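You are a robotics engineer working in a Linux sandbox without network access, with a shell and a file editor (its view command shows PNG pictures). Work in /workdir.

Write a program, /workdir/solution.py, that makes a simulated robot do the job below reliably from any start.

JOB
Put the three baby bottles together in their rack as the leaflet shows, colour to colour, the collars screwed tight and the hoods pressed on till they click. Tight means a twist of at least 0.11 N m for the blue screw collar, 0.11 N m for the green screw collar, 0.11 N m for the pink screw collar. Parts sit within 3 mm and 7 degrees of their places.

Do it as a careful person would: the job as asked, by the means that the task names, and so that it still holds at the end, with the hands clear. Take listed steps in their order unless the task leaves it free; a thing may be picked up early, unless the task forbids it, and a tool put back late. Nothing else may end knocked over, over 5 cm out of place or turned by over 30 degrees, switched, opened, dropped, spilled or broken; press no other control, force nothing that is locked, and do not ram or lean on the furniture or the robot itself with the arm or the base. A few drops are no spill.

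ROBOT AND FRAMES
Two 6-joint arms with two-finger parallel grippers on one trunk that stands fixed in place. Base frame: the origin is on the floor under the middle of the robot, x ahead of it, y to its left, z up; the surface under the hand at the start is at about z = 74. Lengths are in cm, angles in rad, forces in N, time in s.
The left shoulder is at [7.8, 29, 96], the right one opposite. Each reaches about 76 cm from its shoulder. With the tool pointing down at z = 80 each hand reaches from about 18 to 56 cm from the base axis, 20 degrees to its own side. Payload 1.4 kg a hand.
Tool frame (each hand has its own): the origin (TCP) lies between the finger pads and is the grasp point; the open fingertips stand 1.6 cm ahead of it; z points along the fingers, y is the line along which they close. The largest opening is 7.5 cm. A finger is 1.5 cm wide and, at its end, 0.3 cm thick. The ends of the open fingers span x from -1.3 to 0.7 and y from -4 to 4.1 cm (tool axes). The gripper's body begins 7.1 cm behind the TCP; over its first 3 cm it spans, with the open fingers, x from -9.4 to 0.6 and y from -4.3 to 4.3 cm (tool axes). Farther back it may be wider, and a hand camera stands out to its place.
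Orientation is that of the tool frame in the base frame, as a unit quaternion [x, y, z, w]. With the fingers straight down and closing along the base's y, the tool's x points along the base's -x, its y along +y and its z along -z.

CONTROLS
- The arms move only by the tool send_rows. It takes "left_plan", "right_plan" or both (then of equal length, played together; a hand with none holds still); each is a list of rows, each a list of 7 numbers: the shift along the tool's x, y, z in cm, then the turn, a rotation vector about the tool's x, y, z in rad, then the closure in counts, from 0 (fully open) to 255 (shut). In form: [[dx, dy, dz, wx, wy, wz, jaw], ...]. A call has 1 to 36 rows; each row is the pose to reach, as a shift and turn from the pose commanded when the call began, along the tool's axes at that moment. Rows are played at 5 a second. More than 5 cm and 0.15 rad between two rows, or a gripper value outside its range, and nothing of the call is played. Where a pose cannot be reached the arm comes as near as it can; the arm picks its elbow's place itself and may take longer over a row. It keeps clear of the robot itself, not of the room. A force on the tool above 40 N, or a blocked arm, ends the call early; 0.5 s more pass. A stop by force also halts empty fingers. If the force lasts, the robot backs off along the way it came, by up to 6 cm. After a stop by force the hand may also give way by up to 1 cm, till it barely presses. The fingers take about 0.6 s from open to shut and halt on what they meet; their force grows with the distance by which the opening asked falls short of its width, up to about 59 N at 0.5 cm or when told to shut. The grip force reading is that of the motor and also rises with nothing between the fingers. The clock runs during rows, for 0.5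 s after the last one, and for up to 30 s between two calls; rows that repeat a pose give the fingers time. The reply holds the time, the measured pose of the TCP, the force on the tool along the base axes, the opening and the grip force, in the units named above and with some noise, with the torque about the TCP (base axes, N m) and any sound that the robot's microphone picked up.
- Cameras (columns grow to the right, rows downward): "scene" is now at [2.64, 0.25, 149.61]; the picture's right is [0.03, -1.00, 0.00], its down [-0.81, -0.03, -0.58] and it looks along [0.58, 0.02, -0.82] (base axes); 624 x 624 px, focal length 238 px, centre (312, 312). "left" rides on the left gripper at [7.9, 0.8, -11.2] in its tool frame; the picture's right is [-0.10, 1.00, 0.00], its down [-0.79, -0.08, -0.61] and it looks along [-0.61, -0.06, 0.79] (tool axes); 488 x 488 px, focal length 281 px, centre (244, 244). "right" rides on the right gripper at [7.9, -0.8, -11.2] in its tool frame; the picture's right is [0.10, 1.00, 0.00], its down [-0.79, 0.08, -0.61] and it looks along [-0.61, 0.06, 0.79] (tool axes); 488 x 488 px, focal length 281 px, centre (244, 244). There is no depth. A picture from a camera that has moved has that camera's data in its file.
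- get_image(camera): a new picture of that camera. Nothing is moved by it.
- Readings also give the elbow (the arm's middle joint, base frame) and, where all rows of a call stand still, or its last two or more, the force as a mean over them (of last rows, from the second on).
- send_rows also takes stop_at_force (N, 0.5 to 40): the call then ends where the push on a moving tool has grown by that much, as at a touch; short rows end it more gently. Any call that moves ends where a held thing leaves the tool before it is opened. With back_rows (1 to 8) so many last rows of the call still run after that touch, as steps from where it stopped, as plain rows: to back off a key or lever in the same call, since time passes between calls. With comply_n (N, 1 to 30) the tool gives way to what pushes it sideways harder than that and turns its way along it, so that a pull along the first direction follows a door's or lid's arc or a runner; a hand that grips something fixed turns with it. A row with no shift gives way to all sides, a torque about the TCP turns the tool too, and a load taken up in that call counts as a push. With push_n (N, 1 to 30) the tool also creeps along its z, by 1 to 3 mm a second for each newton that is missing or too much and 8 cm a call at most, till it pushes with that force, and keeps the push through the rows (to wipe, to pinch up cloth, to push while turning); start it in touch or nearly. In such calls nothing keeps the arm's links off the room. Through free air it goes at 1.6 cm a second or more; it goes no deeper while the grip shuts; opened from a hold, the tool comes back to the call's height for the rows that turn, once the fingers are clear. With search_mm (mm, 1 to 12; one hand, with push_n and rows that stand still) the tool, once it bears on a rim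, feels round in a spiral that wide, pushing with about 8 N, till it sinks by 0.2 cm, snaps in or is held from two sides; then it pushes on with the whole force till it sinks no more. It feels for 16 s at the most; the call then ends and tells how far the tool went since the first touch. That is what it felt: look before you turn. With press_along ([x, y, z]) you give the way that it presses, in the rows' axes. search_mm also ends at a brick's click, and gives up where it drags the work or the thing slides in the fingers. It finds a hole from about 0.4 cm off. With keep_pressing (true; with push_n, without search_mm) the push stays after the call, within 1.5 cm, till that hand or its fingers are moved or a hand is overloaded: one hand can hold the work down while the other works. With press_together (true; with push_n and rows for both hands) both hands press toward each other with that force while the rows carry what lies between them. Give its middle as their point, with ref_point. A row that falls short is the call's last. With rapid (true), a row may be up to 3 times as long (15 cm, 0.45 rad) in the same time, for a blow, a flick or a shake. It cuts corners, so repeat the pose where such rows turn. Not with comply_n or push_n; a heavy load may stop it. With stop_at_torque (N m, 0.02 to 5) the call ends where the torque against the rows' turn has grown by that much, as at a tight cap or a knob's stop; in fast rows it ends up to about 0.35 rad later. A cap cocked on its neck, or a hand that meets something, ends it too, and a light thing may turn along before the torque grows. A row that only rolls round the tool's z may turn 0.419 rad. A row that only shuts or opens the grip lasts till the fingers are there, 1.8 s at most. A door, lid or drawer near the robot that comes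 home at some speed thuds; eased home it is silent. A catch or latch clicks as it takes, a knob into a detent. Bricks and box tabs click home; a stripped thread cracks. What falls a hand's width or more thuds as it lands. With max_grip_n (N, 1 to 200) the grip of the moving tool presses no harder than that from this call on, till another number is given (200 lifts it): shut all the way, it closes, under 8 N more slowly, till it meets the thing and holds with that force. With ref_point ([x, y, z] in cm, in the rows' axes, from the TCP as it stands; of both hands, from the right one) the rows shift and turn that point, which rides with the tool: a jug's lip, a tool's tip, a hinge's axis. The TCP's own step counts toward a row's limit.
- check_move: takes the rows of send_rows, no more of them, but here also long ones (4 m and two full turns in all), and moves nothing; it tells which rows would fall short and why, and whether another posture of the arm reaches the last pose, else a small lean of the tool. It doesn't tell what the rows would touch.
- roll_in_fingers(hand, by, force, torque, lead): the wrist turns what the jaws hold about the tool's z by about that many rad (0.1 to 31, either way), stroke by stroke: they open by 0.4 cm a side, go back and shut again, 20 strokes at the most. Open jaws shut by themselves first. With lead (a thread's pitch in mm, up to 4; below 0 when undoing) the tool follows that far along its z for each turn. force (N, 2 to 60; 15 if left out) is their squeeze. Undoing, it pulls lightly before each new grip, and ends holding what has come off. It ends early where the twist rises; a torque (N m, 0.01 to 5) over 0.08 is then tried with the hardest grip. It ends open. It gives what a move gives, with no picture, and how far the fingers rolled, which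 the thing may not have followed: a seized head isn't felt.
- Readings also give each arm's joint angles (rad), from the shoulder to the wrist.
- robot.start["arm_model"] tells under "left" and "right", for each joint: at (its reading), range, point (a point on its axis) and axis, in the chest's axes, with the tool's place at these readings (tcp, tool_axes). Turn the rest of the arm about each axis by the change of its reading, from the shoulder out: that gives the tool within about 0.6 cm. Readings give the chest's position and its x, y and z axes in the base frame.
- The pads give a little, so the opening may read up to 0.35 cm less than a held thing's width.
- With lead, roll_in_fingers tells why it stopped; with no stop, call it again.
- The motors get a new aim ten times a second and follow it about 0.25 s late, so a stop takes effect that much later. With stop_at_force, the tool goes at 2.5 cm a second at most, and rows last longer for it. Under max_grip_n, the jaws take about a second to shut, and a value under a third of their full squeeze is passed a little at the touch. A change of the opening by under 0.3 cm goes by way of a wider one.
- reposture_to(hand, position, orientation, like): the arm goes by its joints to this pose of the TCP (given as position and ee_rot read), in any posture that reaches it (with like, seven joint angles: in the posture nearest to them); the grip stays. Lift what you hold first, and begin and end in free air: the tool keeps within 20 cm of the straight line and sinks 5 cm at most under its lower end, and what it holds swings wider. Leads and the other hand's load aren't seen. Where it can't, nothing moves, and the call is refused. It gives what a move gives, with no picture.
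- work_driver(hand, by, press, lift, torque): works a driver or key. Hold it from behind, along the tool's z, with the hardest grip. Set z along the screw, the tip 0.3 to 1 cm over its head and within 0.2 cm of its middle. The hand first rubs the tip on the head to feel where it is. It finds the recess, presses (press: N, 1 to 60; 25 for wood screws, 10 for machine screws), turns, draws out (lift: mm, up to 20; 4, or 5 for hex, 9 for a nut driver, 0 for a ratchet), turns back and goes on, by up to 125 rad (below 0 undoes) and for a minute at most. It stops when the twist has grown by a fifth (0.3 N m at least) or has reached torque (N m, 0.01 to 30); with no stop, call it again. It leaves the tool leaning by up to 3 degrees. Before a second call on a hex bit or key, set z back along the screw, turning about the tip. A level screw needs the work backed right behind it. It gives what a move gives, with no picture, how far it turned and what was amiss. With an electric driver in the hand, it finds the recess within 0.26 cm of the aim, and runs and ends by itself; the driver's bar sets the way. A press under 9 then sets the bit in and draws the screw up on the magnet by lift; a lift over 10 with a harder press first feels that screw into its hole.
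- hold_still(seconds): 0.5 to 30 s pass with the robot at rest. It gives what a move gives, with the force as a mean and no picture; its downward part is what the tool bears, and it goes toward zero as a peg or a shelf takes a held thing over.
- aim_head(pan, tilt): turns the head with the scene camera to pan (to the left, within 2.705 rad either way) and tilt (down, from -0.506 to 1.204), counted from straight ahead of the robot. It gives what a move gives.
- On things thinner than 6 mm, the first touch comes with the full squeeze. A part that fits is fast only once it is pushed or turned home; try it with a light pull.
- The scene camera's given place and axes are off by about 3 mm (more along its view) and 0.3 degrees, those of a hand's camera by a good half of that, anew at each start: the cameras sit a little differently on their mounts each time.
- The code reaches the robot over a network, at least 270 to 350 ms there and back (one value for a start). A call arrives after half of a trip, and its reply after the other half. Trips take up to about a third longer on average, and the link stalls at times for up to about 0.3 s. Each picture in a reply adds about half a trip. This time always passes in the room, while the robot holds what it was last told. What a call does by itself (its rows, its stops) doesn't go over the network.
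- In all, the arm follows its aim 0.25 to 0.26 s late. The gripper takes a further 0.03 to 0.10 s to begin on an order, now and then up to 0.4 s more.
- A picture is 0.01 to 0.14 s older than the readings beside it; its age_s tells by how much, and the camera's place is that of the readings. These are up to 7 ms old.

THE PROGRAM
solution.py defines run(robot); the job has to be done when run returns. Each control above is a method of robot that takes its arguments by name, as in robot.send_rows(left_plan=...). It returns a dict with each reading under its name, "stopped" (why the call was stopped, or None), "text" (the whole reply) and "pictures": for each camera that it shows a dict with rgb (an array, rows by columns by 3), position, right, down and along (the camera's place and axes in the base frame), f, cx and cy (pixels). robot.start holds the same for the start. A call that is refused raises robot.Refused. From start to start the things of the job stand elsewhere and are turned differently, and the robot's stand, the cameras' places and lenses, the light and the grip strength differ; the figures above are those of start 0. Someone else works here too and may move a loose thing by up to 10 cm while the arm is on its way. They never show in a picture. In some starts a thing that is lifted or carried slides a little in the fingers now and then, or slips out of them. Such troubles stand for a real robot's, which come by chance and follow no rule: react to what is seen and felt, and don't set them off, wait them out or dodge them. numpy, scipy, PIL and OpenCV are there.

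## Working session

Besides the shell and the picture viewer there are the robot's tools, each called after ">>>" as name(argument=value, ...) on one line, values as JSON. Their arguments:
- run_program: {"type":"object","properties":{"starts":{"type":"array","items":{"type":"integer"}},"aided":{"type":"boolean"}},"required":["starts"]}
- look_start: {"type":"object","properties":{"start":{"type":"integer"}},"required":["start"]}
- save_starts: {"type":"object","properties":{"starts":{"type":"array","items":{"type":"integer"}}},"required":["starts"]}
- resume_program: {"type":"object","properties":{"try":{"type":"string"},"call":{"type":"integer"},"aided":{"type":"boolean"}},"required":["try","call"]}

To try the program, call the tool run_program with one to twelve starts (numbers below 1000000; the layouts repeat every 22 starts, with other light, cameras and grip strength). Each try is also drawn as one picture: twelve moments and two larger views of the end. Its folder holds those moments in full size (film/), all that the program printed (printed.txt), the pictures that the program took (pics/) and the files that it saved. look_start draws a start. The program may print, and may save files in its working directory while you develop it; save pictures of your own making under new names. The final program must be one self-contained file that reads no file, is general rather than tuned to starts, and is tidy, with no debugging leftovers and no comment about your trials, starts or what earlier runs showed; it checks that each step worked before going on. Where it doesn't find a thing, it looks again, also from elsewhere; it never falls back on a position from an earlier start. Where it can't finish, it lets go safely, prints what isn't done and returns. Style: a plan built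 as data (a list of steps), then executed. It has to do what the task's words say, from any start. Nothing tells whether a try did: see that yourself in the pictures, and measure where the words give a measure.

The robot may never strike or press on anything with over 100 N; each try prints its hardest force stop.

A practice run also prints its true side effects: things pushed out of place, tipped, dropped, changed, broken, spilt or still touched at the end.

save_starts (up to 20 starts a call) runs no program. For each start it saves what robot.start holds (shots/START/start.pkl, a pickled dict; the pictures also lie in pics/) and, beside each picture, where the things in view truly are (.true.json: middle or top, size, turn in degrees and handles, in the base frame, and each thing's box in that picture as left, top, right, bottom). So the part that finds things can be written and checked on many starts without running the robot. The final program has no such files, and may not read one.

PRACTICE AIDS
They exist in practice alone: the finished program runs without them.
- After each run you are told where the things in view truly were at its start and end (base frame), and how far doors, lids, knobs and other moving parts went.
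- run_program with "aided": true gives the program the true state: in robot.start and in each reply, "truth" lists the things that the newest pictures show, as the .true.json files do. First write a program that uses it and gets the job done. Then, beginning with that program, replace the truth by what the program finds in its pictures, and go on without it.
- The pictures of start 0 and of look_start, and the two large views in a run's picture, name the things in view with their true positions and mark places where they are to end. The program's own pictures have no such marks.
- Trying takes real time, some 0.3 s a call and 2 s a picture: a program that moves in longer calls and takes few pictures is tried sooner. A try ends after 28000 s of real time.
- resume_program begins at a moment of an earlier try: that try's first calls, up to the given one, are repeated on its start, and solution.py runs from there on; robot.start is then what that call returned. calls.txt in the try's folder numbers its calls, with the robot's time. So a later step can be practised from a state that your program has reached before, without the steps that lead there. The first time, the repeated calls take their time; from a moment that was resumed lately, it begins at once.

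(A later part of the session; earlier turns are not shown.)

View /workdir/runs/034_start22/film.png

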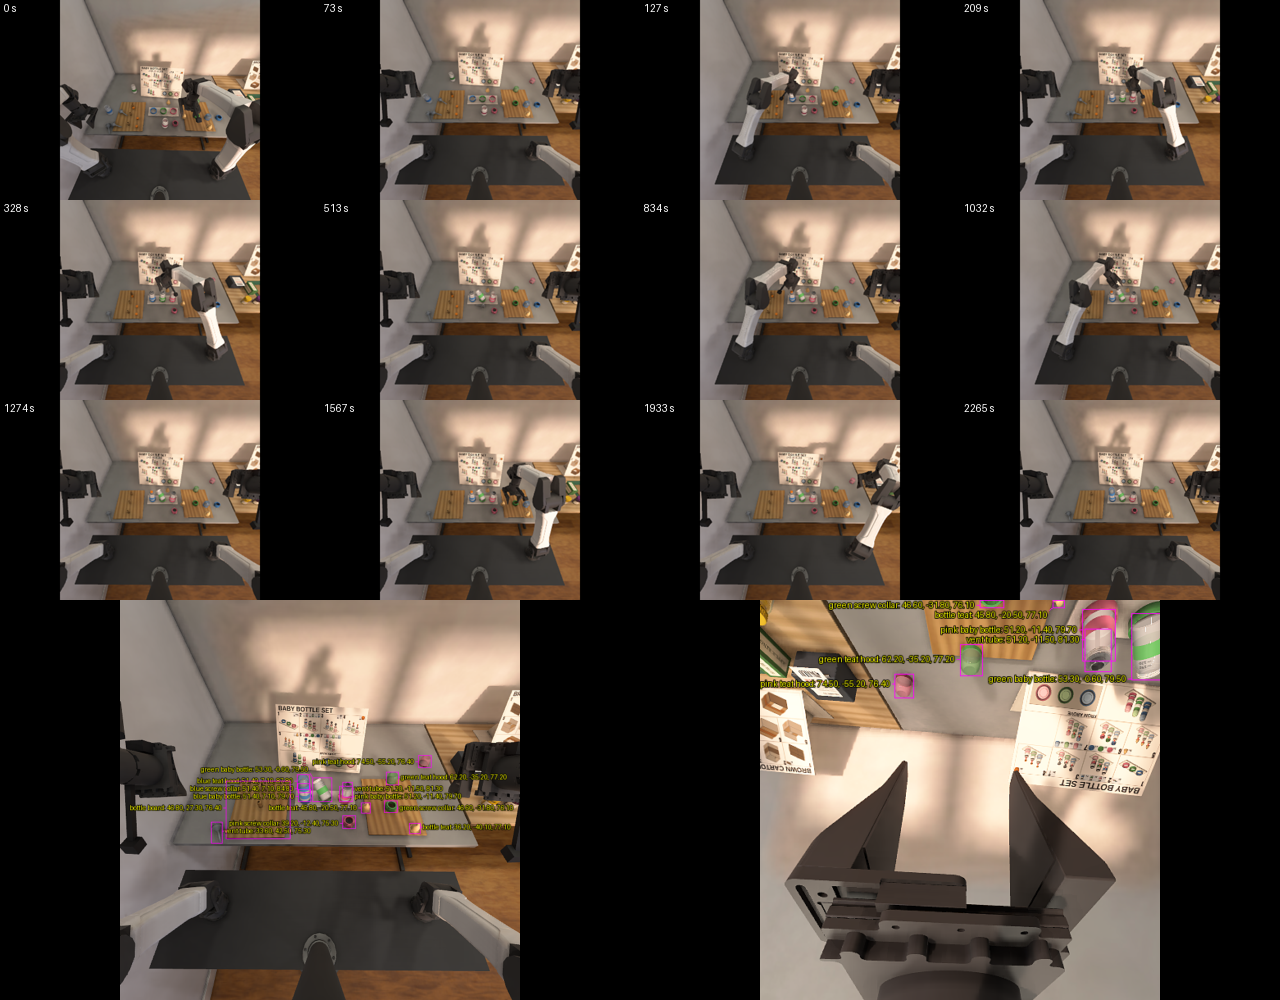

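```bash
cd /workdir && wc -l src/*.py && cat src/80_job.py
```

```text
   168 src/10_geometry.py
   204 src/20_shapes.py
   190 src/30_view.py
   124 src/40_fit.py
   179 src/45_find.py
   228 src/50_arm.py
   228 src/60_world.py
   234 src/70_planner.py
   402 src/80_job.py
    47 src/90_run.py
  2004 total
# ---------------------------------------------------------------------------
# The skills: finding, picking, putting, screwing and pressing, each with its check.
# ---------------------------------------------------------------------------

PARTS = Counter([(kind, colour if kind in ("bottle", "collar", "hood") else None)
                 for kind in ("collar", "hood", "insert", "bottle", "teat", "tube") for colour in COLOURS])

# What each part rests on, and how high above the foot of that.
SEATS = {"tube": ("bottle", 2.0), "insert": ("tube", 8.07), "teat": ("tube", 7.97), "collar": ("bottle", 9.3), "hood": ("collar", 1.95)}
THREAD_DEPTH = 0.65
FRONT_EDGE = -22.3

# Rounds of pictures by either hand: a point (from the rack, toward the hand's own side), distance, lean and side.
ROUNDS = [
    [(-7, 10, 40, 0, 0), (-8, 42, 40, 0, 0), (20, 40, 40, 10, 0), (8, 22, 38, 20, 0), (0, 10, 42, 50, 25)],
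    [(-14, 22, 30, -10, 0), (-10, 50, 30, 0, -30), (12, 48, 30, 20, -30), (22, 34, 30, 40, 30), (10, 8, 30, 35, 0)],
]
CLOSE_LOOKS = [(34, 5, 0), (30, 30, 35), (30, 30, -35)]

# The rim that a part has to pass: its height over the seat, the leeway there, and the height below which the part is in.
Rim = namedtuple("Rim", "height leeway passed")
RIMS = {"bottle": Rim(2.0, 0.3, 1.62), "tube": Rim(2.2, 0.5, 2.7), "insert": Rim(0.85, 0.16, 0.45),
        "teat": Rim(1.3, 0.3, 0.55), "collar": Rim(1.0, 0.16, 0.35), "hood": Rim(0.7, 0.2, 0.42)}
DIPS = 10

# Spreads of a pose (cm and rad) after what may have happened to it.
SURVEYED = np.array([0.45, 0.45, 0.12, 0.07, 0.07, 0.07])
NUDGED = np.array([0.25, 0.25, 0.05, 0.04, 0.04, 0.05])
LET_GO = np.array([0.14, 0.14, 0.2, 0.015, 0.015, 0.001])
COCKED = np.array([0.3, 0.3, 0.5, 0.2, 0.2, 0.001])
SEATED = np.array([0.1, 0.1, 0.02, 0.004, 0.004, 0.001])
PINCHED = np.array([0.12, 0.1, 0.12, 0.035, 0.025, 0.035])
CARRIED = np.array([0.02, 0.015, 0.02, 0.005, 0.005, 0.005])
SLID = np.array([0.4, 0.1, 0.4, 0.06, 0.17, 0.06])

GRIPS = {"bottle": 40, "tube": 22, "insert": 35, "teat": 35, "collar": 40, "hood": 35}
SCREW_GRIP, SCREW_PRESS, TIGHT_TWIST = 45, 16, 0.25
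HOOD_PRESSES = (8, 14, 20, 26)


def change(a, b, height):
    """How far the point at this height on the axis lies apart in two poses, and how far the axes are turned."""
    return norm(pos(a @ shift(0, 0, height)) - pos(b @ shift(0, 0, height))), angle_between(a[:3, 2], b[:3, 2])


class Job:
    def __init__(self, robot):
        self.robot, self.world = robot, World(robot)
        self.stacks = {colour: {} for colour in COLOURS}
        self.last_seen = None

    # Finding.

    def survey(self):
        world = self.world
        for arm in world.arms:
            world.park(arm)
        for pan, tilt in ((0, 1.0), (0.25, 0.85), (-0.25, 0.85)):
            self.robot.aim_head(pan=pan, tilt=tilt)
            view = world.view()
            if world.furnish(view):
                return self.search([view])
        raise Trouble("the rack is not to be seen")

    def missing(self):
        return PARTS - Counter((thing.kind, thing.colour) for thing in self.world.things)

    def search(self, views):
        """Look for the missing parts: first where one was last seen, then all over the table."""
        world, rack = self.world, pos(self.world.rack.local)
        tours = [[(arm, rack + [x, y * arm.side, 0], far, lean, turn * arm.side) for arm in world.arms for x, y, far, lean, turn in looks]
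                 for looks in ROUNDS]
        if self.last_seen is not None:
            spot = self.last_seen * [1, 1, 0] + TABLE * UP
            tours.insert(0, [(min(world.arms, key=lambda arm: norm(spot - arm.base)), spot, *look) for look in CLOSE_LOOKS])
        self.last_seen = None
        for tour in tours:
            for arm, *look in tour:
                world.park(arm.partner)
                fit = world.peer(arm, *look)
                views = views[-15:] + [fit.view] * (fit is not None)
            finder = Finder(views, world.furniture, world.things, world.spots(0.6))
            for (kind, colour), count in self.missing().items():
                for thing in finder.find(kind, colour, count, 0.36 if tour is tours[-1] else 0.42):
                    world.add(thing, world.leeway(thing, SURVEYED))
            if not self.missing():
                return

    def forget(self, thing, trouble):
        self.last_seen = thing.middle()
        if thing.holder:
            thing.holder.held = None
        self.world.things.remove(thing)
        raise Trouble(f"the {thing} {trouble}")

    def seek(self, thing, view, radius, least):
        """Move a thing to a clearly better match within radius, if there is one. Returns the score where it then lies."""
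        steps = np.arange(-radius, radius + 0.1, 0.5)
        finder = Finder([view], self.world.furniture, [other for other in self.world.things if other is not thing and not other.holder],
                        thing.middle() + grid(steps, steps, [0]))
        for match in finder.find(thing.kind, thing.colour, 1, max(least, finder.score(thing, [view]) + 0.02)):
            apart, turned = change(thing.local, match.local, thing.shape.height / 2)
            if apart > 0.4 or turned > rad(10):
                thing.local = match.local
                self.world.estimate.reset(thing, thing.scatter(self.world.leeway(thing, NUDGED)))
            finder.known.remove(match)
        return finder.score(thing, [view])

    def confirm(self, arm, thing):
        """Look at a loose part from close by: do it and its neighbours lie as expected?"""
        world = self.world
        before = {other: other.local for other in world.things if other.kind in SHAPES and not other.seated}
        fit = world.look(arm, thing, world.leeway(thing, NUDGED), either_way=True)
        if self.seek(thing, fit.view, 2, 0.36) < 0.33 and self.seek(thing, fit.view, 13, 0.45) < 0.33:
            self.forget(thing, "is not where it was")
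        for other in before:
            if other is not thing and fit.count[other] > 20 and fit.support[other] < 0.35:
                self.seek(other, fit.view, 13, 0.5)
        apart, turned = change(before[thing], thing.local, thing.shape.height / 2)
        return apart < 1 and turned < rad(10) and all(norm(pos(pose) - pos(other.local)) < 2 for other, pose in before.items())

    # Taking a part to its seat.

    def seat_of(self, kind, colour):
        if kind == "bottle":
            return shift(pos(self.world.rack.local @ shift(0, (1 - COLOURS.index(colour)) * RING_PITCH, PLATE.height)))
        under, height = SEATS[kind]
        stack = self.stacks[colour]
        top = [part for part in stack.values() if part.kind != kind][-1]
        return shift(*(stack[under].middle() + top.middle())[:2] / 2, stack[under].local[2, 3] + height)

    def sits(self, thing, colour, above=0.4):
        """Whether a part stands on its seat, or at most so far above it."""
        miss = thing.point(thing.shape.ball[0]) - pos(self.seat_of(thing.kind, colour)) - thing.shape.ball[0] * UP
        return norm(miss[:2]) < 0.7 and -0.8 < miss[2] < above and angle_between(thing.pose()[:3, 2], UP) < rad(8 + 2 * above)

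    def planner(self, thing, colour):
        return Planner(self.world, thing, self.seat_of(thing.kind, colour), list(self.stacks[colour].values()))

    def part_for(self, kind, colour):
        """The part that goes to this seat; like parts are shared out so that their ways are easy."""
        def candidates():
            return [thing for thing in self.world.things if thing.kind == kind and thing.colour in (None, colour) and not thing.seated]

        if not candidates() or self.last_seen is not None:
            self.search([])
        things = candidates()
        if not things:
            raise Trouble(f"no {kind} was found for the {colour} bottle")
        if len(things) == 1:
            return things[0]
        seats = [colour] + [other for other in COLOURS if other != colour and kind not in self.stacks[other] and SEATS[kind][0] in self.stacks[other]]
        costs = [[min(self.planner(thing, seat).cheapest()[0], 15) for thing in things] for seat in seats[:len(things)]]
        return things[linear_sum_assignment(np.multiply(costs, [[1.1]] + [[1]] * (len(costs) - 1)))[1][0]]

    def seat(self, kind, colour):
        thing = self.part_for(kind, colour)
        for _ in range(14):
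            leg = self.planner(thing, colour).first_leg()
            if not thing.holder:
                self.pick(thing, leg)
            elif not leg.final:
                self.set_down(thing, leg)
            elif self.set_in(thing, leg, colour):
                self.stacks[colour][kind] = thing
                return
        raise Trouble(f"the {thing} does not get to its seat")

    def put_aside(self, thing):
        for _ in range(6):
            leg = Planner(self.world, thing).first_leg()
            if not thing.holder:
                self.pick(thing, leg)
            elif self.set_down(thing, leg):
                return
        raise Trouble(f"the {thing} does not get to a free spot")

    def secure(self, kind, colour):
        """Move the parts that could roll over the table's edge farther in, before anything stirs them."""
        for thing in list(self.world.things):
            ball = inv(self.world.rack.local) @ thing.pose() @ shift(0, 0, thing.shape.ball[0]) if thing.kind == kind else None
            if thing.kind == kind and ball[0, 3] < FRONT_EDGE + 2.5 and abs(ball[2, 2]) < 0.8:
                self.put_aside(thing)

    def spread_for(self, arm, tools, width, ignore):
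        """An opening that leaves the fingers room both to the part and to its neighbours."""
        q = arm.solve(np.array(tools)[:, None])[0]
        return min(np.minimum(OPEN, opening(width) + np.array([0, 0.35, 0.7])),
                   key=lambda spread: hindrance(self.world, arm, q, spread, ignore)[0] + 2 * crowding((spread - width) / 2))

    def pick(self, thing, leg):
        world, arm = self.world, leg.arm

        def goal(back=np.inf):
            tool = thing.pose() @ leg.grip
            way = approach(tool, apply(thing.pose(), thing.shape.rims))
            return shift(way * min(1, back / norm(way))) @ tool

        world.park(arm.partner)
        world.travel(arm, goal(), self.spread_for(arm, [goal(0), goal(1.5), goal(3)], leg.width, [thing]))
        if not self.confirm(arm, thing):
            return
        arm.follow(arm.straight(goal(1.2)))
        before = thing.local
        if world.look(arm, thing, world.leeway(thing, 0.2 * NUDGED)).support[thing] < 0.3 or change(before, thing.local, leg.grip[2, 3])[0] > 0.8:
            return arm.withdraw(pos(goal()) - pos(arm.tool()))
        arm.follow(arm.straight(goal(0), 0.5), free=False)
        arm.settle(goal(0), 0.15, 0.12, 2, free=False)
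        arm.close(GRIPS[thing.kind])
        if not max(0.3, leg.width - 0.8) < arm.width < leg.width + 0.5:
            arm.open(opening(max(leg.width, arm.width)))
            arm.withdraw(pos(goal()) - pos(arm.tool()))
            raise Trouble(f"the fingers missed the {thing}")
        world.attach(arm, thing, PINCHED)
        arm.doubt = leg.doubt
        arm.withdraw(LIFT * UP)
        self.check_hold(arm, fresh=True)

    def check_hold(self, arm, before=None, fresh=False):
        """See that the part is still between the fingers, and how it sits there; whether that is as before."""
        thing = arm.held
        before = thing.local if before is None else before
        for _ in range(2):
            support = self.world.look(arm, thing, CARRIED, (SLID, 2.5 * SLID), either_way=fresh).support[thing]
            if arm.width < max(0.3, 0.45 * arm.gripped):
                self.forget(thing, "slipped out of the fingers")
            if support > 0.4:
                apart, turned = change(before, thing.local, thing.shape.height / 2)
                return apart < 0.5 and turned < rad(7)
        raise Trouble(f"the {thing} cannot be made out in the fingers")

    def release(self, arm, pose, spread):
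        """Let go of a part that will come to rest at pose, and lift the hand clear of it."""
        thing = arm.held
        arm.open(self.spread_for(arm, [arm.tool()], arm.width + 0.1, [other for other in self.world.things if other.seated and
                                                                      norm((other.middle() - thing.middle())[:2]) < 2]))
        self.world.detach(arm, pose, spread)
        arm.withdraw((apply(pose, thing.shape.rims)[:, 2].max() + 3.2 - arm.tool()[2, 3]) * UP)

    def set_down(self, thing, leg):
        world, arm = self.world, leg.arm
        world.travel(arm, shift(LIFT * UP) @ leg.target @ inv(thing.local))
        if self.check_hold(arm):
            arm.follow(arm.straight(shift(leg.fall * UP) @ leg.target @ inv(thing.local), 0.7), free=False)
            self.release(arm, leg.rest, world.leeway(Thing(thing.kind, leg.rest), NUDGED))
        return not thing.holder

    def set_in(self, thing, leg, colour):
        """Lower a part into its seat and let go; whether it then sits there."""
        world, arm, planned = self.world, leg.arm, thing.local
        first, *others = STATIONS[thing.kind]

        def goal(back, height):
            return over_seat(self.seat_of(thing.kind, colour) @ leg.target @ inv(thing.local), back, height)

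        world.travel(arm, goal(*first))
        arm.work = thing
        for station in others:
            if not self.check_hold(arm, planned):
                return False
            arm.follow(arm.straight(goal(*station), 1.5))
        if not self.enter(thing, leg, colour, goal):
            arm.withdraw(first[1] * UP)
            if self.check_hold(arm, planned):
                raise Trouble(f"the {thing} does not go into its seat")
            return False
        seat = self.seat_of(thing.kind, colour)
        self.release(arm, seat, LET_GO)
        support = world.look(arm, thing, 0 * LET_GO, (COCKED, 2 * COCKED)).support[thing]
        if support < 0.3 and not thing.clicked:
            self.forget(thing, "did not stay in its seat")
        if thing.clicked or self.sits(thing, colour):
            self.fasten(thing, seat[2, 3])
        return thing.seated

    def enter(self, thing, leg, colour, goal):
        """Dip a part lightly where the opening is likeliest, and anew after each miss; whether it went in."""
        arm, rim, hover, planned = leg.arm, RIMS[thing.kind], STATIONS[thing.kind][-1][1], thing.local
        sight = unit(arm.tool()[:2, :3] @ [-0.61, 0, 0.79])
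        spots = grid(*[np.linspace(-1, 1, 35)] * 2)
        odds = (1 + (spots @ sight / 0.4) ** 2 + (spots @ (sight[::-1] * [1, -1]) / 0.2) ** 2) ** -3
        takes = np.exp(-(norm(spots - spots[:, None]) / rim.leeway) ** 2)

        def offset():
            return thing.point(0) - pos(self.seat_of(thing.kind, colour))

        self.check_hold(arm)
        for _ in range(DIPS):
            aim, (way, turn) = np.r_[spots[(takes @ odds).argmax()], 0], arm.arc(pos(thing.local))
            for _ in range(2):
                before = offset()
                arm.settle(shift(aim + way * (hover - rim.height)) @ goal(0, rim.height), 0.45 * rim.leeway, 0.35, 5, pos(thing.local), way)
                if norm(offset() - before) < 0.6:
                    break
                self.check_hold(arm)
            tried, lowest = offset() - way * (offset()[2] - rim.height), max(leg.fall, rim.height - 0.8) - 0.2
            arm.dip(pos(thing.local), offset()[2] - np.linspace(rim.height + 0.15, lowest, 3 if rim.height - lowest > 0.7 else 2))
            if not self.check_hold(arm, planned):
                return False
            if thing.clicked or self.sits(thing, colour, max(rim.passed, leg.fall + 0.25)):
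                if offset()[2] > leg.fall + 0.4:
                    arm.follow(arm.straight(shift(tried * [1, 1, 0]) @ goal(0, leg.fall + 0.1), 0.5), free=False)
                return True
            odds *= 1 - 0.8 * takes[norm(spots - tried[:2]).argmin()]
            arm.follow(arm.q + np.outer([0.6, 1], turn) * (hover - offset()[2]), rest=0)
        return False

    def fasten(self, thing, height):
        thing.local, thing.seated = shift(*thing.point(thing.shape.ball[0])[:2], height), True
        self.world.estimate.reset(thing, thing.scatter(SEATED))

    # Working on a seated part.

    def stance_at(self, colour, kind, grips, width, spans):
        """The easiest of these grips on a seated part, with an arm and a run of spins that turns clockwise."""
        world, stack, choices = self.world, self.stacks[colour], []
        for arm in world.arms:
            for grip in grips:
                q, costs = effort(arm, shift(pos(stack[kind].local) + np.outer([0, 5], UP))[:, None] @ rot(2, SPINS) @ grip)
                costs += hindrance(world, arm, q, width, list(stack.values()))
                for span in spans:
                    runs = np.arange(len(SPINS))[:, None] - np.arange(span)
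                    worth = costs[runs].max(1) + costs[runs].mean(1) + 100 / span
                    choices.append((worth.min(), arm, grip, runs[worth.argmin()] * SPINS[1]))
        cost, arm, grip, spins = min(choices, key=lambda choice: choice[0])
        if np.isinf(cost):
            raise Trouble(f"no hand gets at the {colour} {kind}")
        world.park(arm.partner)
        return arm, grip, spins

    def screw(self, kind, colour):
        """Turn the collar stroke by stroke, pressing so that the bottle stays put, till it is down and twice resists."""
        world, collar, spread = self.world, self.stacks[colour][kind], 6.8
        arm, grip, spins = self.stance_at(colour, kind, pinch_pose(1.45, 0.7, rad(np.arange(0, 49, 8))), spread, (10, 13, 16, 19, 22))

        def goal(spin, height=0):
            return shift(pos(collar.local) + height * UP) @ rot(2, spin) @ grip

        world.travel(arm, goal(spins[0], 5), spread)
        world.look(arm)
        arm.follow(arm.straight(goal(spins[0])))
        firm, home = 0, self.seat_of(kind, colour)[2, 3] - THREAD_DEPTH
        for _ in range(int(2 * np.pi * 4.5 / (spins[0] - spins[-1]))):
            world.look(arm, collar, [0.03, 0.03, 0.15, 0.005, 0.005, 0])
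            if firm >= 2 and collar.local[2, 3] < home + 0.25:
                self.fasten(collar, home)
                return arm.withdraw(7 * UP)
            arm.settle(goal(spins[0]), 0.15, 0.25, 2)
            arm.close(SCREW_GRIP)
            if abs(arm.width - 2 * collar.shape.radius) > 0.6:
                raise Trouble(f"the fingers missed the {collar}")
            path = arm.solve(goal(spins))[0]
            load = arm.load(path, -SCREW_PRESS * UP)
            arm.send(arm.q + np.outer([0.25, 0.5, 0.75, 1], load[0]))
            arm.follow(path, load, free=False)
            firm = firm + 1 if arm.torque[2] > TIGHT_TWIST else 0
            arm.send(arm.q + np.outer([0.6, 0.3, 0], load[-1]))
            arm.open(spread)
            arm.follow(arm.solve(goal(spins[::-1]))[0])
        raise Trouble(f"the {collar} does not come tight")

    def press(self, kind, colour):
        """Push on the top of the hood with shut fingertips, harder and harder, till it clicks."""
        world, hood = self.world, self.stacks[colour][kind]
        if hood.clicked:
            return
        grips = pinch_pose(hood.shape.height, 1.6, rad(np.arange(0, 49, 8))) @ shift(-0.5, 0, 0)
        arm, grip, (spin,) = self.stance_at(colour, kind, grips, 0, (1,))

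        def goal(height):
            return shift(pos(hood.local) + height * UP) @ rot(2, spin) @ grip

        world.travel(arm, goal(4), 0)
        arm.work = hood
        world.look(arm)
        arm.follow(arm.straight(goal(1.3)))
        arm.settle(goal(1.3), 0.15, 0.3, 2)
        arm.follow(arm.straight(goal(0), 0.4), free=False)
        q, last = arm.solve(goal(-0.2))[0], 0
        for force in HOOD_PRESSES:
            if not hood.clicked:
                arm.follow([q] * 4, np.outer(np.linspace(last, force, 5)[1:], arm.load(q, -UP)), free=False)
                last = force
        arm.withdraw(4 * UP)
        if not hood.clicked:
            raise Trouble(f"the {hood} does not click home")

    def free_hands(self):
        """After trouble: set down what is still held, open the fingers and lift the hands off the work."""
        for arm in self.world.arms:
            if arm.held:
                arm.close(GRIPS[arm.held.kind])
                self.check_hold(arm)
                self.put_aside(arm.held)
            elif arm.tool()[2, 3] < TABLE + 20:
                if arm.jaw == 255:
                    arm.open(opening(arm.width))
                arm.withdraw(5 * UP)

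    def finish(self):
        for arm in self.world.arms:
            self.world.park(arm)
```

```bash
cd /workdir && cat src/90_run.py src/70_planner.py
```

```text
# ---------------------------------------------------------------------------
# The plan, in the leaflet's order, and its execution.
# ---------------------------------------------------------------------------

Step = namedtuple("Step", "skill kind colour")
LAYERS = [("seat", "bottle"), ("seat", "tube"), ("seat", "insert"), ("seat", "teat"),
          ("seat", "collar"), ("screw", "collar"), ("seat", "hood"), ("press", "hood")]
PLAN = [Step("secure", "tube", None)] + [Step(skill, kind, colour) for skill, kind in LAYERS for colour in COLOURS]
ATTEMPTS = 6


def attempt(job, skill, *arguments):
    """Carry out one skill; returns what went wrong, or None."""
    try:
        getattr(job, skill)(*arguments)
    except (Trouble, job.robot.Refused) as trouble:
        return trouble


def execute(job, plan):
    """Work through the plan; a step that fails twice is put off till the end of its layer. Returns the steps not done."""
    waiting, failures, undone = list(plan), Counter(), []
    while waiting:
        step = waiting.pop(0)
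        if any(other.colour == step.colour for other in undone):
            undone.append(step)
        elif trouble := attempt(job, *step):
            print(f"{step.skill} {step.kind} ({step.colour}): {trouble}")
            failures[step] += 1
            if attempt(job, "free_hands"):
                attempt(job, "free_hands")
            if failures[step] == ATTEMPTS:
                undone.append(step)
            else:
                waiting.insert(0 if failures[step] % 2 else sum(other[:2] == step[:2] for other in waiting), step)
    return undone


def run(robot):
    job = Job(robot)
    trouble = attempt(job, "survey")
    if trouble:
        print(f"survey: {trouble}")
    undone = execute(job, PLAN) if job.world.furniture else PLAN
    attempt(job, "finish")
    for step in undone:
        print(f"not done: {step.skill} {step.kind} ({step.colour})")
# ---------------------------------------------------------------------------
# Choosing how to take a part to its seat: at once, or by way of free spots where it is gripped anew.
# ---------------------------------------------------------------------------

# Where a part may be pinched: a height on its axis, how far ahead of the TCP that point lies, the width there and a cost.
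PINCHES = {
    "bottle": [(6.4, 0.3, 5.1, 0), (9.3, 0.7, 4.2, 0.6), (2.5, 0.3, 5.08, 1.5)],
    "tube": [(7.8, 0.5, 4.02, 0), (7.8, 1.0, 4.02, 0.6), (4.2, 0.9, 0.82, 1.5), (4.2, 1.3, 0.82, 2.5), (2.4, 1.2, 0.82, 3)],
    "insert": [(1.75, 1.05, 2.22, 0), (1.9, 1.3, 2.22, 1.5), (1.1, 1.05, 2.22, 0.3), (-0.05, 1.05, 1.8, 1.5)],
    "teat": [(1.7, 0.8, 3.14, 0), (2.2, 1.2, 3.14, 1.5), (4.1, 1.2, 1.15, 3)],
    "collar": [(1.45, 0.7, 5.06, 0), (0.8, 0.7, 5.06, 0.5), (2.0, 1.3, 5.06, 2), (2.6, 1.6, 4.28, 4), (2.6, 2.3, 4.28, 6)],
    "hood": [(2.4, 0.4, 4.93, 0), (3.3, 1.3, 4.85, 2), (3.3, 1.9, 4.8, 4), (3.1, 2.4, 4.7, 6)],
}
LEANS = rad(np.sort(np.r_[np.arange(-174, 181, 6), 57, 63]))
SPINS = rad(np.arange(0, 360, 7.5))
PAD = np.array([p for p in grid(np.linspace(-5.5, 0.7, 63), [0], np.linspace(-3.5, 1.6, 35)) if p[0] > 0.92 * p[2] - 2.28])

# Where the hand halts and looks on the way to a seat (back from it, above it), and from how high a part may be let fall into it.
STATIONS = {
    "bottle": [(0, 5.0), (0, 2.9)],
    "tube": [(6, 10.5), (0, 9.6), (0, 3.6)],
    "insert": [(0, 3.6), (0, 1.7)],
    "teat": [(0, 4.4), (0, 2.5)],
    "collar": [(0, 7.5), (0, 2.2)],
    "hood": [(0, 6.4), (0, 1.6)],
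}
FALLS = {"bottle": 0, "tube": 2.2, "insert": 0.3, "teat": 0.3, "collar": 0, "hood": 0}
RELAY_COST, TOUCHING, SPARE, LIFT = 3.0, 0.12, 1.2, 4.0

Leg = namedtuple("Leg", "arm grip width doubt target rest fall final")


def crowding(gaps):
    return np.where(gaps < TOUCHING, np.inf, 3 * np.maximum(1.2 - gaps, 0) ** 2)


def opening(width):
    return np.minimum(OPEN, width + SPARE)


def pinch_pose(height, ahead, lean):
    return shift(0, 0, height) @ rot(1, np.pi - lean) @ shift(0, 0, -ahead)


def approach(tools, points):
    """The shifts by which each tool pose is drawn back, between its own z and straight up, till it is clear of the points."""
    x, z = tools[..., :3, 0], tools[..., :3, 2]
    way = unit(x * x[..., 2:] + z * (z[..., 2:] - 1))
    return way * (3.5 + (way @ points.T).max(-1) - (way * pos(tools)).sum(-1))[..., None]


def over_seat(tools, back, height):
    return shift(height * UP - back * unit(tools[..., :3, 2] * [1, 1, 0])) @ tools


def effort(arm, tools):
    """Postures for a stack of rows of tool poses, and what each column of them costs, obstacles aside."""
    q, margin = arm.solve(tools)
    margin, tilt = margin.min(0), np.arccos(-tools[0, :, 2, 2].clip(-1, 1))
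    cost = 60 * np.maximum(0.25 - margin, 0) ** 2 + 0.5 * tilt ** 2 + 0.1 * (q[0, :, 4:] ** 2).sum(1) + 4 * tools[0, :, 2, 1] ** 2
    cost += 4 * np.maximum(1.1 - q[0, :, 2], 0) ** 2
    return q, np.where(margin > 0.04, cost, np.inf)


def hindrance(world, arm, q, width, ignore):
    """What the obstacles add to the cost of each column of postures."""
    gaps = world.clearances(arm, q.reshape(-1, 6), width, ignore=ignore).reshape(q.shape[:2] + (-1,)).min(0)
    return crowding(gaps[:, 1:]).sum(1) + np.where(gaps[:, 0] < TOUCHING, np.inf, 0)


class Holds:
    """The ways to pinch a part, each the tool's pose on it but for a spin about its axis; a held part's own comes last."""

    def __init__(self, thing):
        shape, count = thing.shape, len(LEANS)
        height, ahead, self.widths, self.costs = np.repeat(PINCHES[thing.kind], count, 0).T
        self.poses = pinch_pose(height, ahead, np.resize(LEANS, len(height)))
        misfit = abs(2 * shape.breadth(apply(self.poses, PAD)).max(1) - self.widths)
        body = (shape.distance(apply(self.poses, HAND_SPHERES[:, :3])) - HAND_SPHERES[:, 3]).min(1)
        self.costs = np.where((misfit < 0.16) & (body > 0.6), self.costs, np.inf)
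        if thing.holder:
            thing.local = thing.local @ rot(2, -np.arctan2(thing.local[1, 0], thing.local[1, 1]))
            self.own = len(self.poses) + abs(LEANS).argmin()
            self.poses = np.vstack([self.poses, shift(shape.middle) @ rot(1, LEANS) @ shift(-shape.middle) @ inv(thing.local)])
            self.widths = np.r_[self.widths, np.full(count, thing.holder.width + 0.1)]
            self.costs = np.r_[self.costs, np.where(LEANS == 0, thing.holder.doubt, np.inf)]
        # A squat part may be set down somewhat tilted; the tool then stands as for a neighbouring lean.
        index = np.arange(len(self.poses))[:, None]
        steps = np.arange(-3, 4) if shape.height < 6 else np.arange(-1, 2)
        self.tilted = index - index % count + (index + steps) % count
        self.tilt_costs = 0.2 * steps ** 2


class Site:
    """A pose that a part has or might be given, and what each hold costs there: first a bound, then in full."""

    def __init__(self, planner, pose, toll=np.inf, falls=None):
        self.planner, self.pose, self.toll, self.falls = planner, pose, toll, falls
        self.points = apply(pose, planner.thing.shape.rims[::3])
        holds, world = planner.holds, planner.world
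        tools = pose @ rot(2, SPINS) @ holds.poses[:, None]
        self.bounds = np.full((2,) + tools.shape[:2], np.inf)
        useful = np.isfinite(holds.costs[holds.tilted]).any(1) if falls is None else np.isfinite(holds.costs + falls)
        hold, spin = np.nonzero(useful[:, None] & (tools[..., 2, 2] < 0.25) & (abs(tools[..., 2, 1]) < 0.8))
        for k, arm in enumerate(world.arms):
            poses = self.stages(tools[hold, spin], hold)[[0, -1]]
            spread = np.outer(opening(holds.widths[hold]) / 2, np.sign(arm.extremes[:, 1]) * (arm.extremes[:, 2] > 0))
            tips = apply(poses[0], arm.extremes[:, :3] + spread[..., None] * [0, 1, 0])
            gap = (tips[..., 2] - arm.extremes[:, 3] - floor_under(tips, world.furniture)).min(1)
            able = (gap > TOUCHING) & (backward(arm.base, poses[0])[1] > -0.2)
            if able.any():
                self.bounds[k, hold[able], spin[able]] = effort(arm, poses[:, able])[1] + crowding(gap[able] + 0.3)
        if falls is not None:
            self.bounds += (holds.costs + falls)[:, None]
        self.costs, self.spins = self.bounds.min(2), {}
        self.price_putting()

    def stages(self, tools, hold):
        """The tool's poses on the way in and out, the lowest first."""
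        if self.falls is None:
            back = approach(tools, self.points)
            return shift(np.array([0 * back, 0.2 * back, 0.5 * back, LIFT * UP + 0 * back, back])) @ tools
        heights = [(0, self.falls[hold, None]), (0, 1.5 + self.falls[hold, None])] + STATIONS[self.planner.thing.kind][::-1]
        return np.array([over_seat(tools, back, height) for back, height in heights])

    def price_putting(self):
        holds = self.planner.holds
        self.put_costs = self.toll + (self.costs if self.falls is not None else (self.costs[:, holds.tilted] + holds.tilt_costs).min(2))

    def examine(self, k, hold):
        """The full cost of one hold by one arm."""
        if (k, hold) not in self.spins:
            planner, spins = self.planner, np.flatnonzero(np.isfinite(self.bounds[k, hold]))
            arm, ignore = planner.world.arms[k], [planner.thing] + planner.stack * (self.falls is not None)
            q = arm.solve(self.stages(self.pose @ rot(2, SPINS[spins]) @ planner.holds.poses[hold], np.full(len(spins), hold)))[0]
            costs = self.bounds[k, hold, spins] + hindrance(planner.world, arm, q, opening(planner.holds.widths[hold]), ignore)
            self.costs[k, hold], self.spins[k, hold] = costs.min(), SPINS[spins[costs.argmin()]]
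            self.price_putting()
        return self.costs[k, hold]


class Planner:
    """Finds the cheapest chain of grips that takes a thing to its seat on a stack or, given none, to any free spot."""

    def __init__(self, world, thing, seat=None, stack=()):
        self.world, self.thing, self.seat, self.stack, self.holds = world, thing, seat, list(stack), Holds(thing)
        if not thing.holder:
            thing.local = along(pos(thing.local), thing.local[:3, 2])
        self.sites = [Site(self, thing.pose())] + ([] if seat is None else [Site(self, seat, 0, self.falls())])
        if thing.holder:
            start, own = self.sites[0], (world.arms.index(thing.holder), self.holds.own)
            start.costs[:] = np.inf
            start.costs[own] = start.spins[own] = 0

    def falls(self):
        """From how high each hold has to let the thing fall, so that the hand stays off the stack."""
        limit, holds = FALLS[self.thing.kind], self.holds
        fingers = apply(holds.poses @ shift(0, holds.widths / 2, 0), FINGER_POINTS)
        hand = np.concatenate([fingers, apply(holds.poses, self.world.arms[0].spheres[:, :3])], 1)
        radii = np.r_[np.zeros(len(FINGER_POINTS)), self.world.arms[0].spheres[:, 3] + 0.4]
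        falls, clear = np.full(len(hand), np.inf), np.ones(len(hand), bool)
        for height in np.r_[np.arange(limit + 2, limit, -0.25), np.linspace(limit, 0, 1 + int(limit / 0.1))]:
            for other in self.stack:
                clear &= (other.distance(apply(shift(0, 0, height) @ self.seat, hand)) - radii).min(1) > TOUCHING
            falls[clear & (height <= limit)] = height
        return falls

    def add_relays(self):
        """For each way in which the thing could be laid down, add a few level spots with room round them."""
        world, thing, shape = self.world, self.thing, self.thing.shape
        spots = world.spots(1.5, margin=-4)
        others = cKDTree(np.vstack([apply(other.pose() @ piece.offset, piece.shape.rims)[:, :2] for other in world.things
                                    if other is not thing for piece in other.pieces if isinstance(piece.shape, Lathe)]))
        wishes = np.vstack([pos(world.rack.local) + grid([-12], [0, 13, -13, 30, -30], [0]), pos(world.rack.local) + grid([4], [30, -30], [0]),
                            thing.middle()])
        stands = thing.pose()[2, 2] > 0.8 and thing.kind != "tube" and not thing.holder
        for tilt, odds in STANCES[thing.kind]:
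            if tilt == 180 or (tilt and stands):
                continue
            for heading in rad(np.arange(0, 360 if tilt else 1, 30)):
                attitude = rot(2, heading) @ rot(1, rad(tilt)) @ shift(-shape.middle)
                foot = spots[:, None] + apply(attitude, shape.rims[::1 + len(shape.rims) // 30]) * [1.15, 1.15, 0]
                level = np.flatnonzero(np.ptp(floor_under(foot, world.furniture), axis=1) == 0)
                room = np.minimum(others.query(foot[level, :, :2])[0], world.leaflet.distance(foot[level])).min(1)
                worth = np.where(room > 1.5, np.minimum(room, 7), -np.inf) - 0.3 * norm(spots[level] - wishes[:, None])
                for best in set(worth.argmax(1)) if np.isfinite(worth).any() else ():
                    self.sites.append(Site(self, rested(shape, shift(spots[level[best]]) @ attitude, world.furniture), RELAY_COST + 50 * odds))

    def shortest(self):
        """The chain that is cheapest by what is known so far, as (site, arm, hold, next site) for each leg."""
        take, put = np.array([site.costs for site in self.sites]) + self.holds.costs, np.array([site.put_costs for site in self.sites])
        ends = np.arange(len(take)) > 0 if self.seat is None else np.arange(len(take)) == 1
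        onward, rounds = np.where(ends, 0, np.inf), []
        for _ in range(4 if (~ends).sum() > 1 else 1):
            after = put + onward[:, None, None]
            rounds.append((take + after.min(0), after))
            onward = np.where(ends, 0, rounds[-1][0].min((1, 2)))
        site, chain = 0, []
        for total, after in rounds[::-1]:
            if not ends[site]:
                k, hold = np.unravel_index(total[site].argmin(), total[site].shape)
                chain.append((self.sites[site], k, hold, self.sites[site := after[:, k, hold].argmin()]))
        return onward[0], chain

    def price(self, site, k, hold, goal):
        """The full cost of a leg, and the leg as it would be carried out."""
        holds, final = self.holds, goal.falls is not None
        tilt = len(holds.tilt_costs) // 2 if final else (goal.costs[k, holds.tilted[hold]] + holds.tilt_costs).argmin()
        last = holds.tilted[hold, tilt]
        cost = site.examine(k, hold) + holds.costs[hold] + goal.toll + goal.examine(k, last) + holds.tilt_costs[tilt]
        target = rot(2, goal.spins[k, last]) @ holds.poses[last] @ inv(holds.poses[hold])
        return cost, Leg(self.world.arms[k], rot(2, site.spins[k, hold]) @ holds.poses[hold], holds.widths[hold], holds.costs[hold],
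                         target if final else rested(self.thing.shape, goal.pose @ target, self.world.furniture), goal.pose,
                         goal.falls[hold] if final else 0.05, final)

    def cheapest(self):
        """The cost and the legs of a chain that is as good as the best."""
        best = np.inf, []
        while True:
            bound, chain = self.shortest()
            if bound >= best[0] * 0.93 - 0.2:
                return best
            costs, legs = zip(*[self.price(*link) for link in chain])
            if sum(costs) < best[0]:
                best = sum(costs), legs

    def first_leg(self):
        cost, legs = self.cheapest()
        if cost > 7:
            self.add_relays()
            cost, legs = self.cheapest()
        if not legs:
            raise Trouble(f"no grip takes the {self.thing} to {'a free spot' if self.seat is None else 'its seat'}")
        return legs[0]
```

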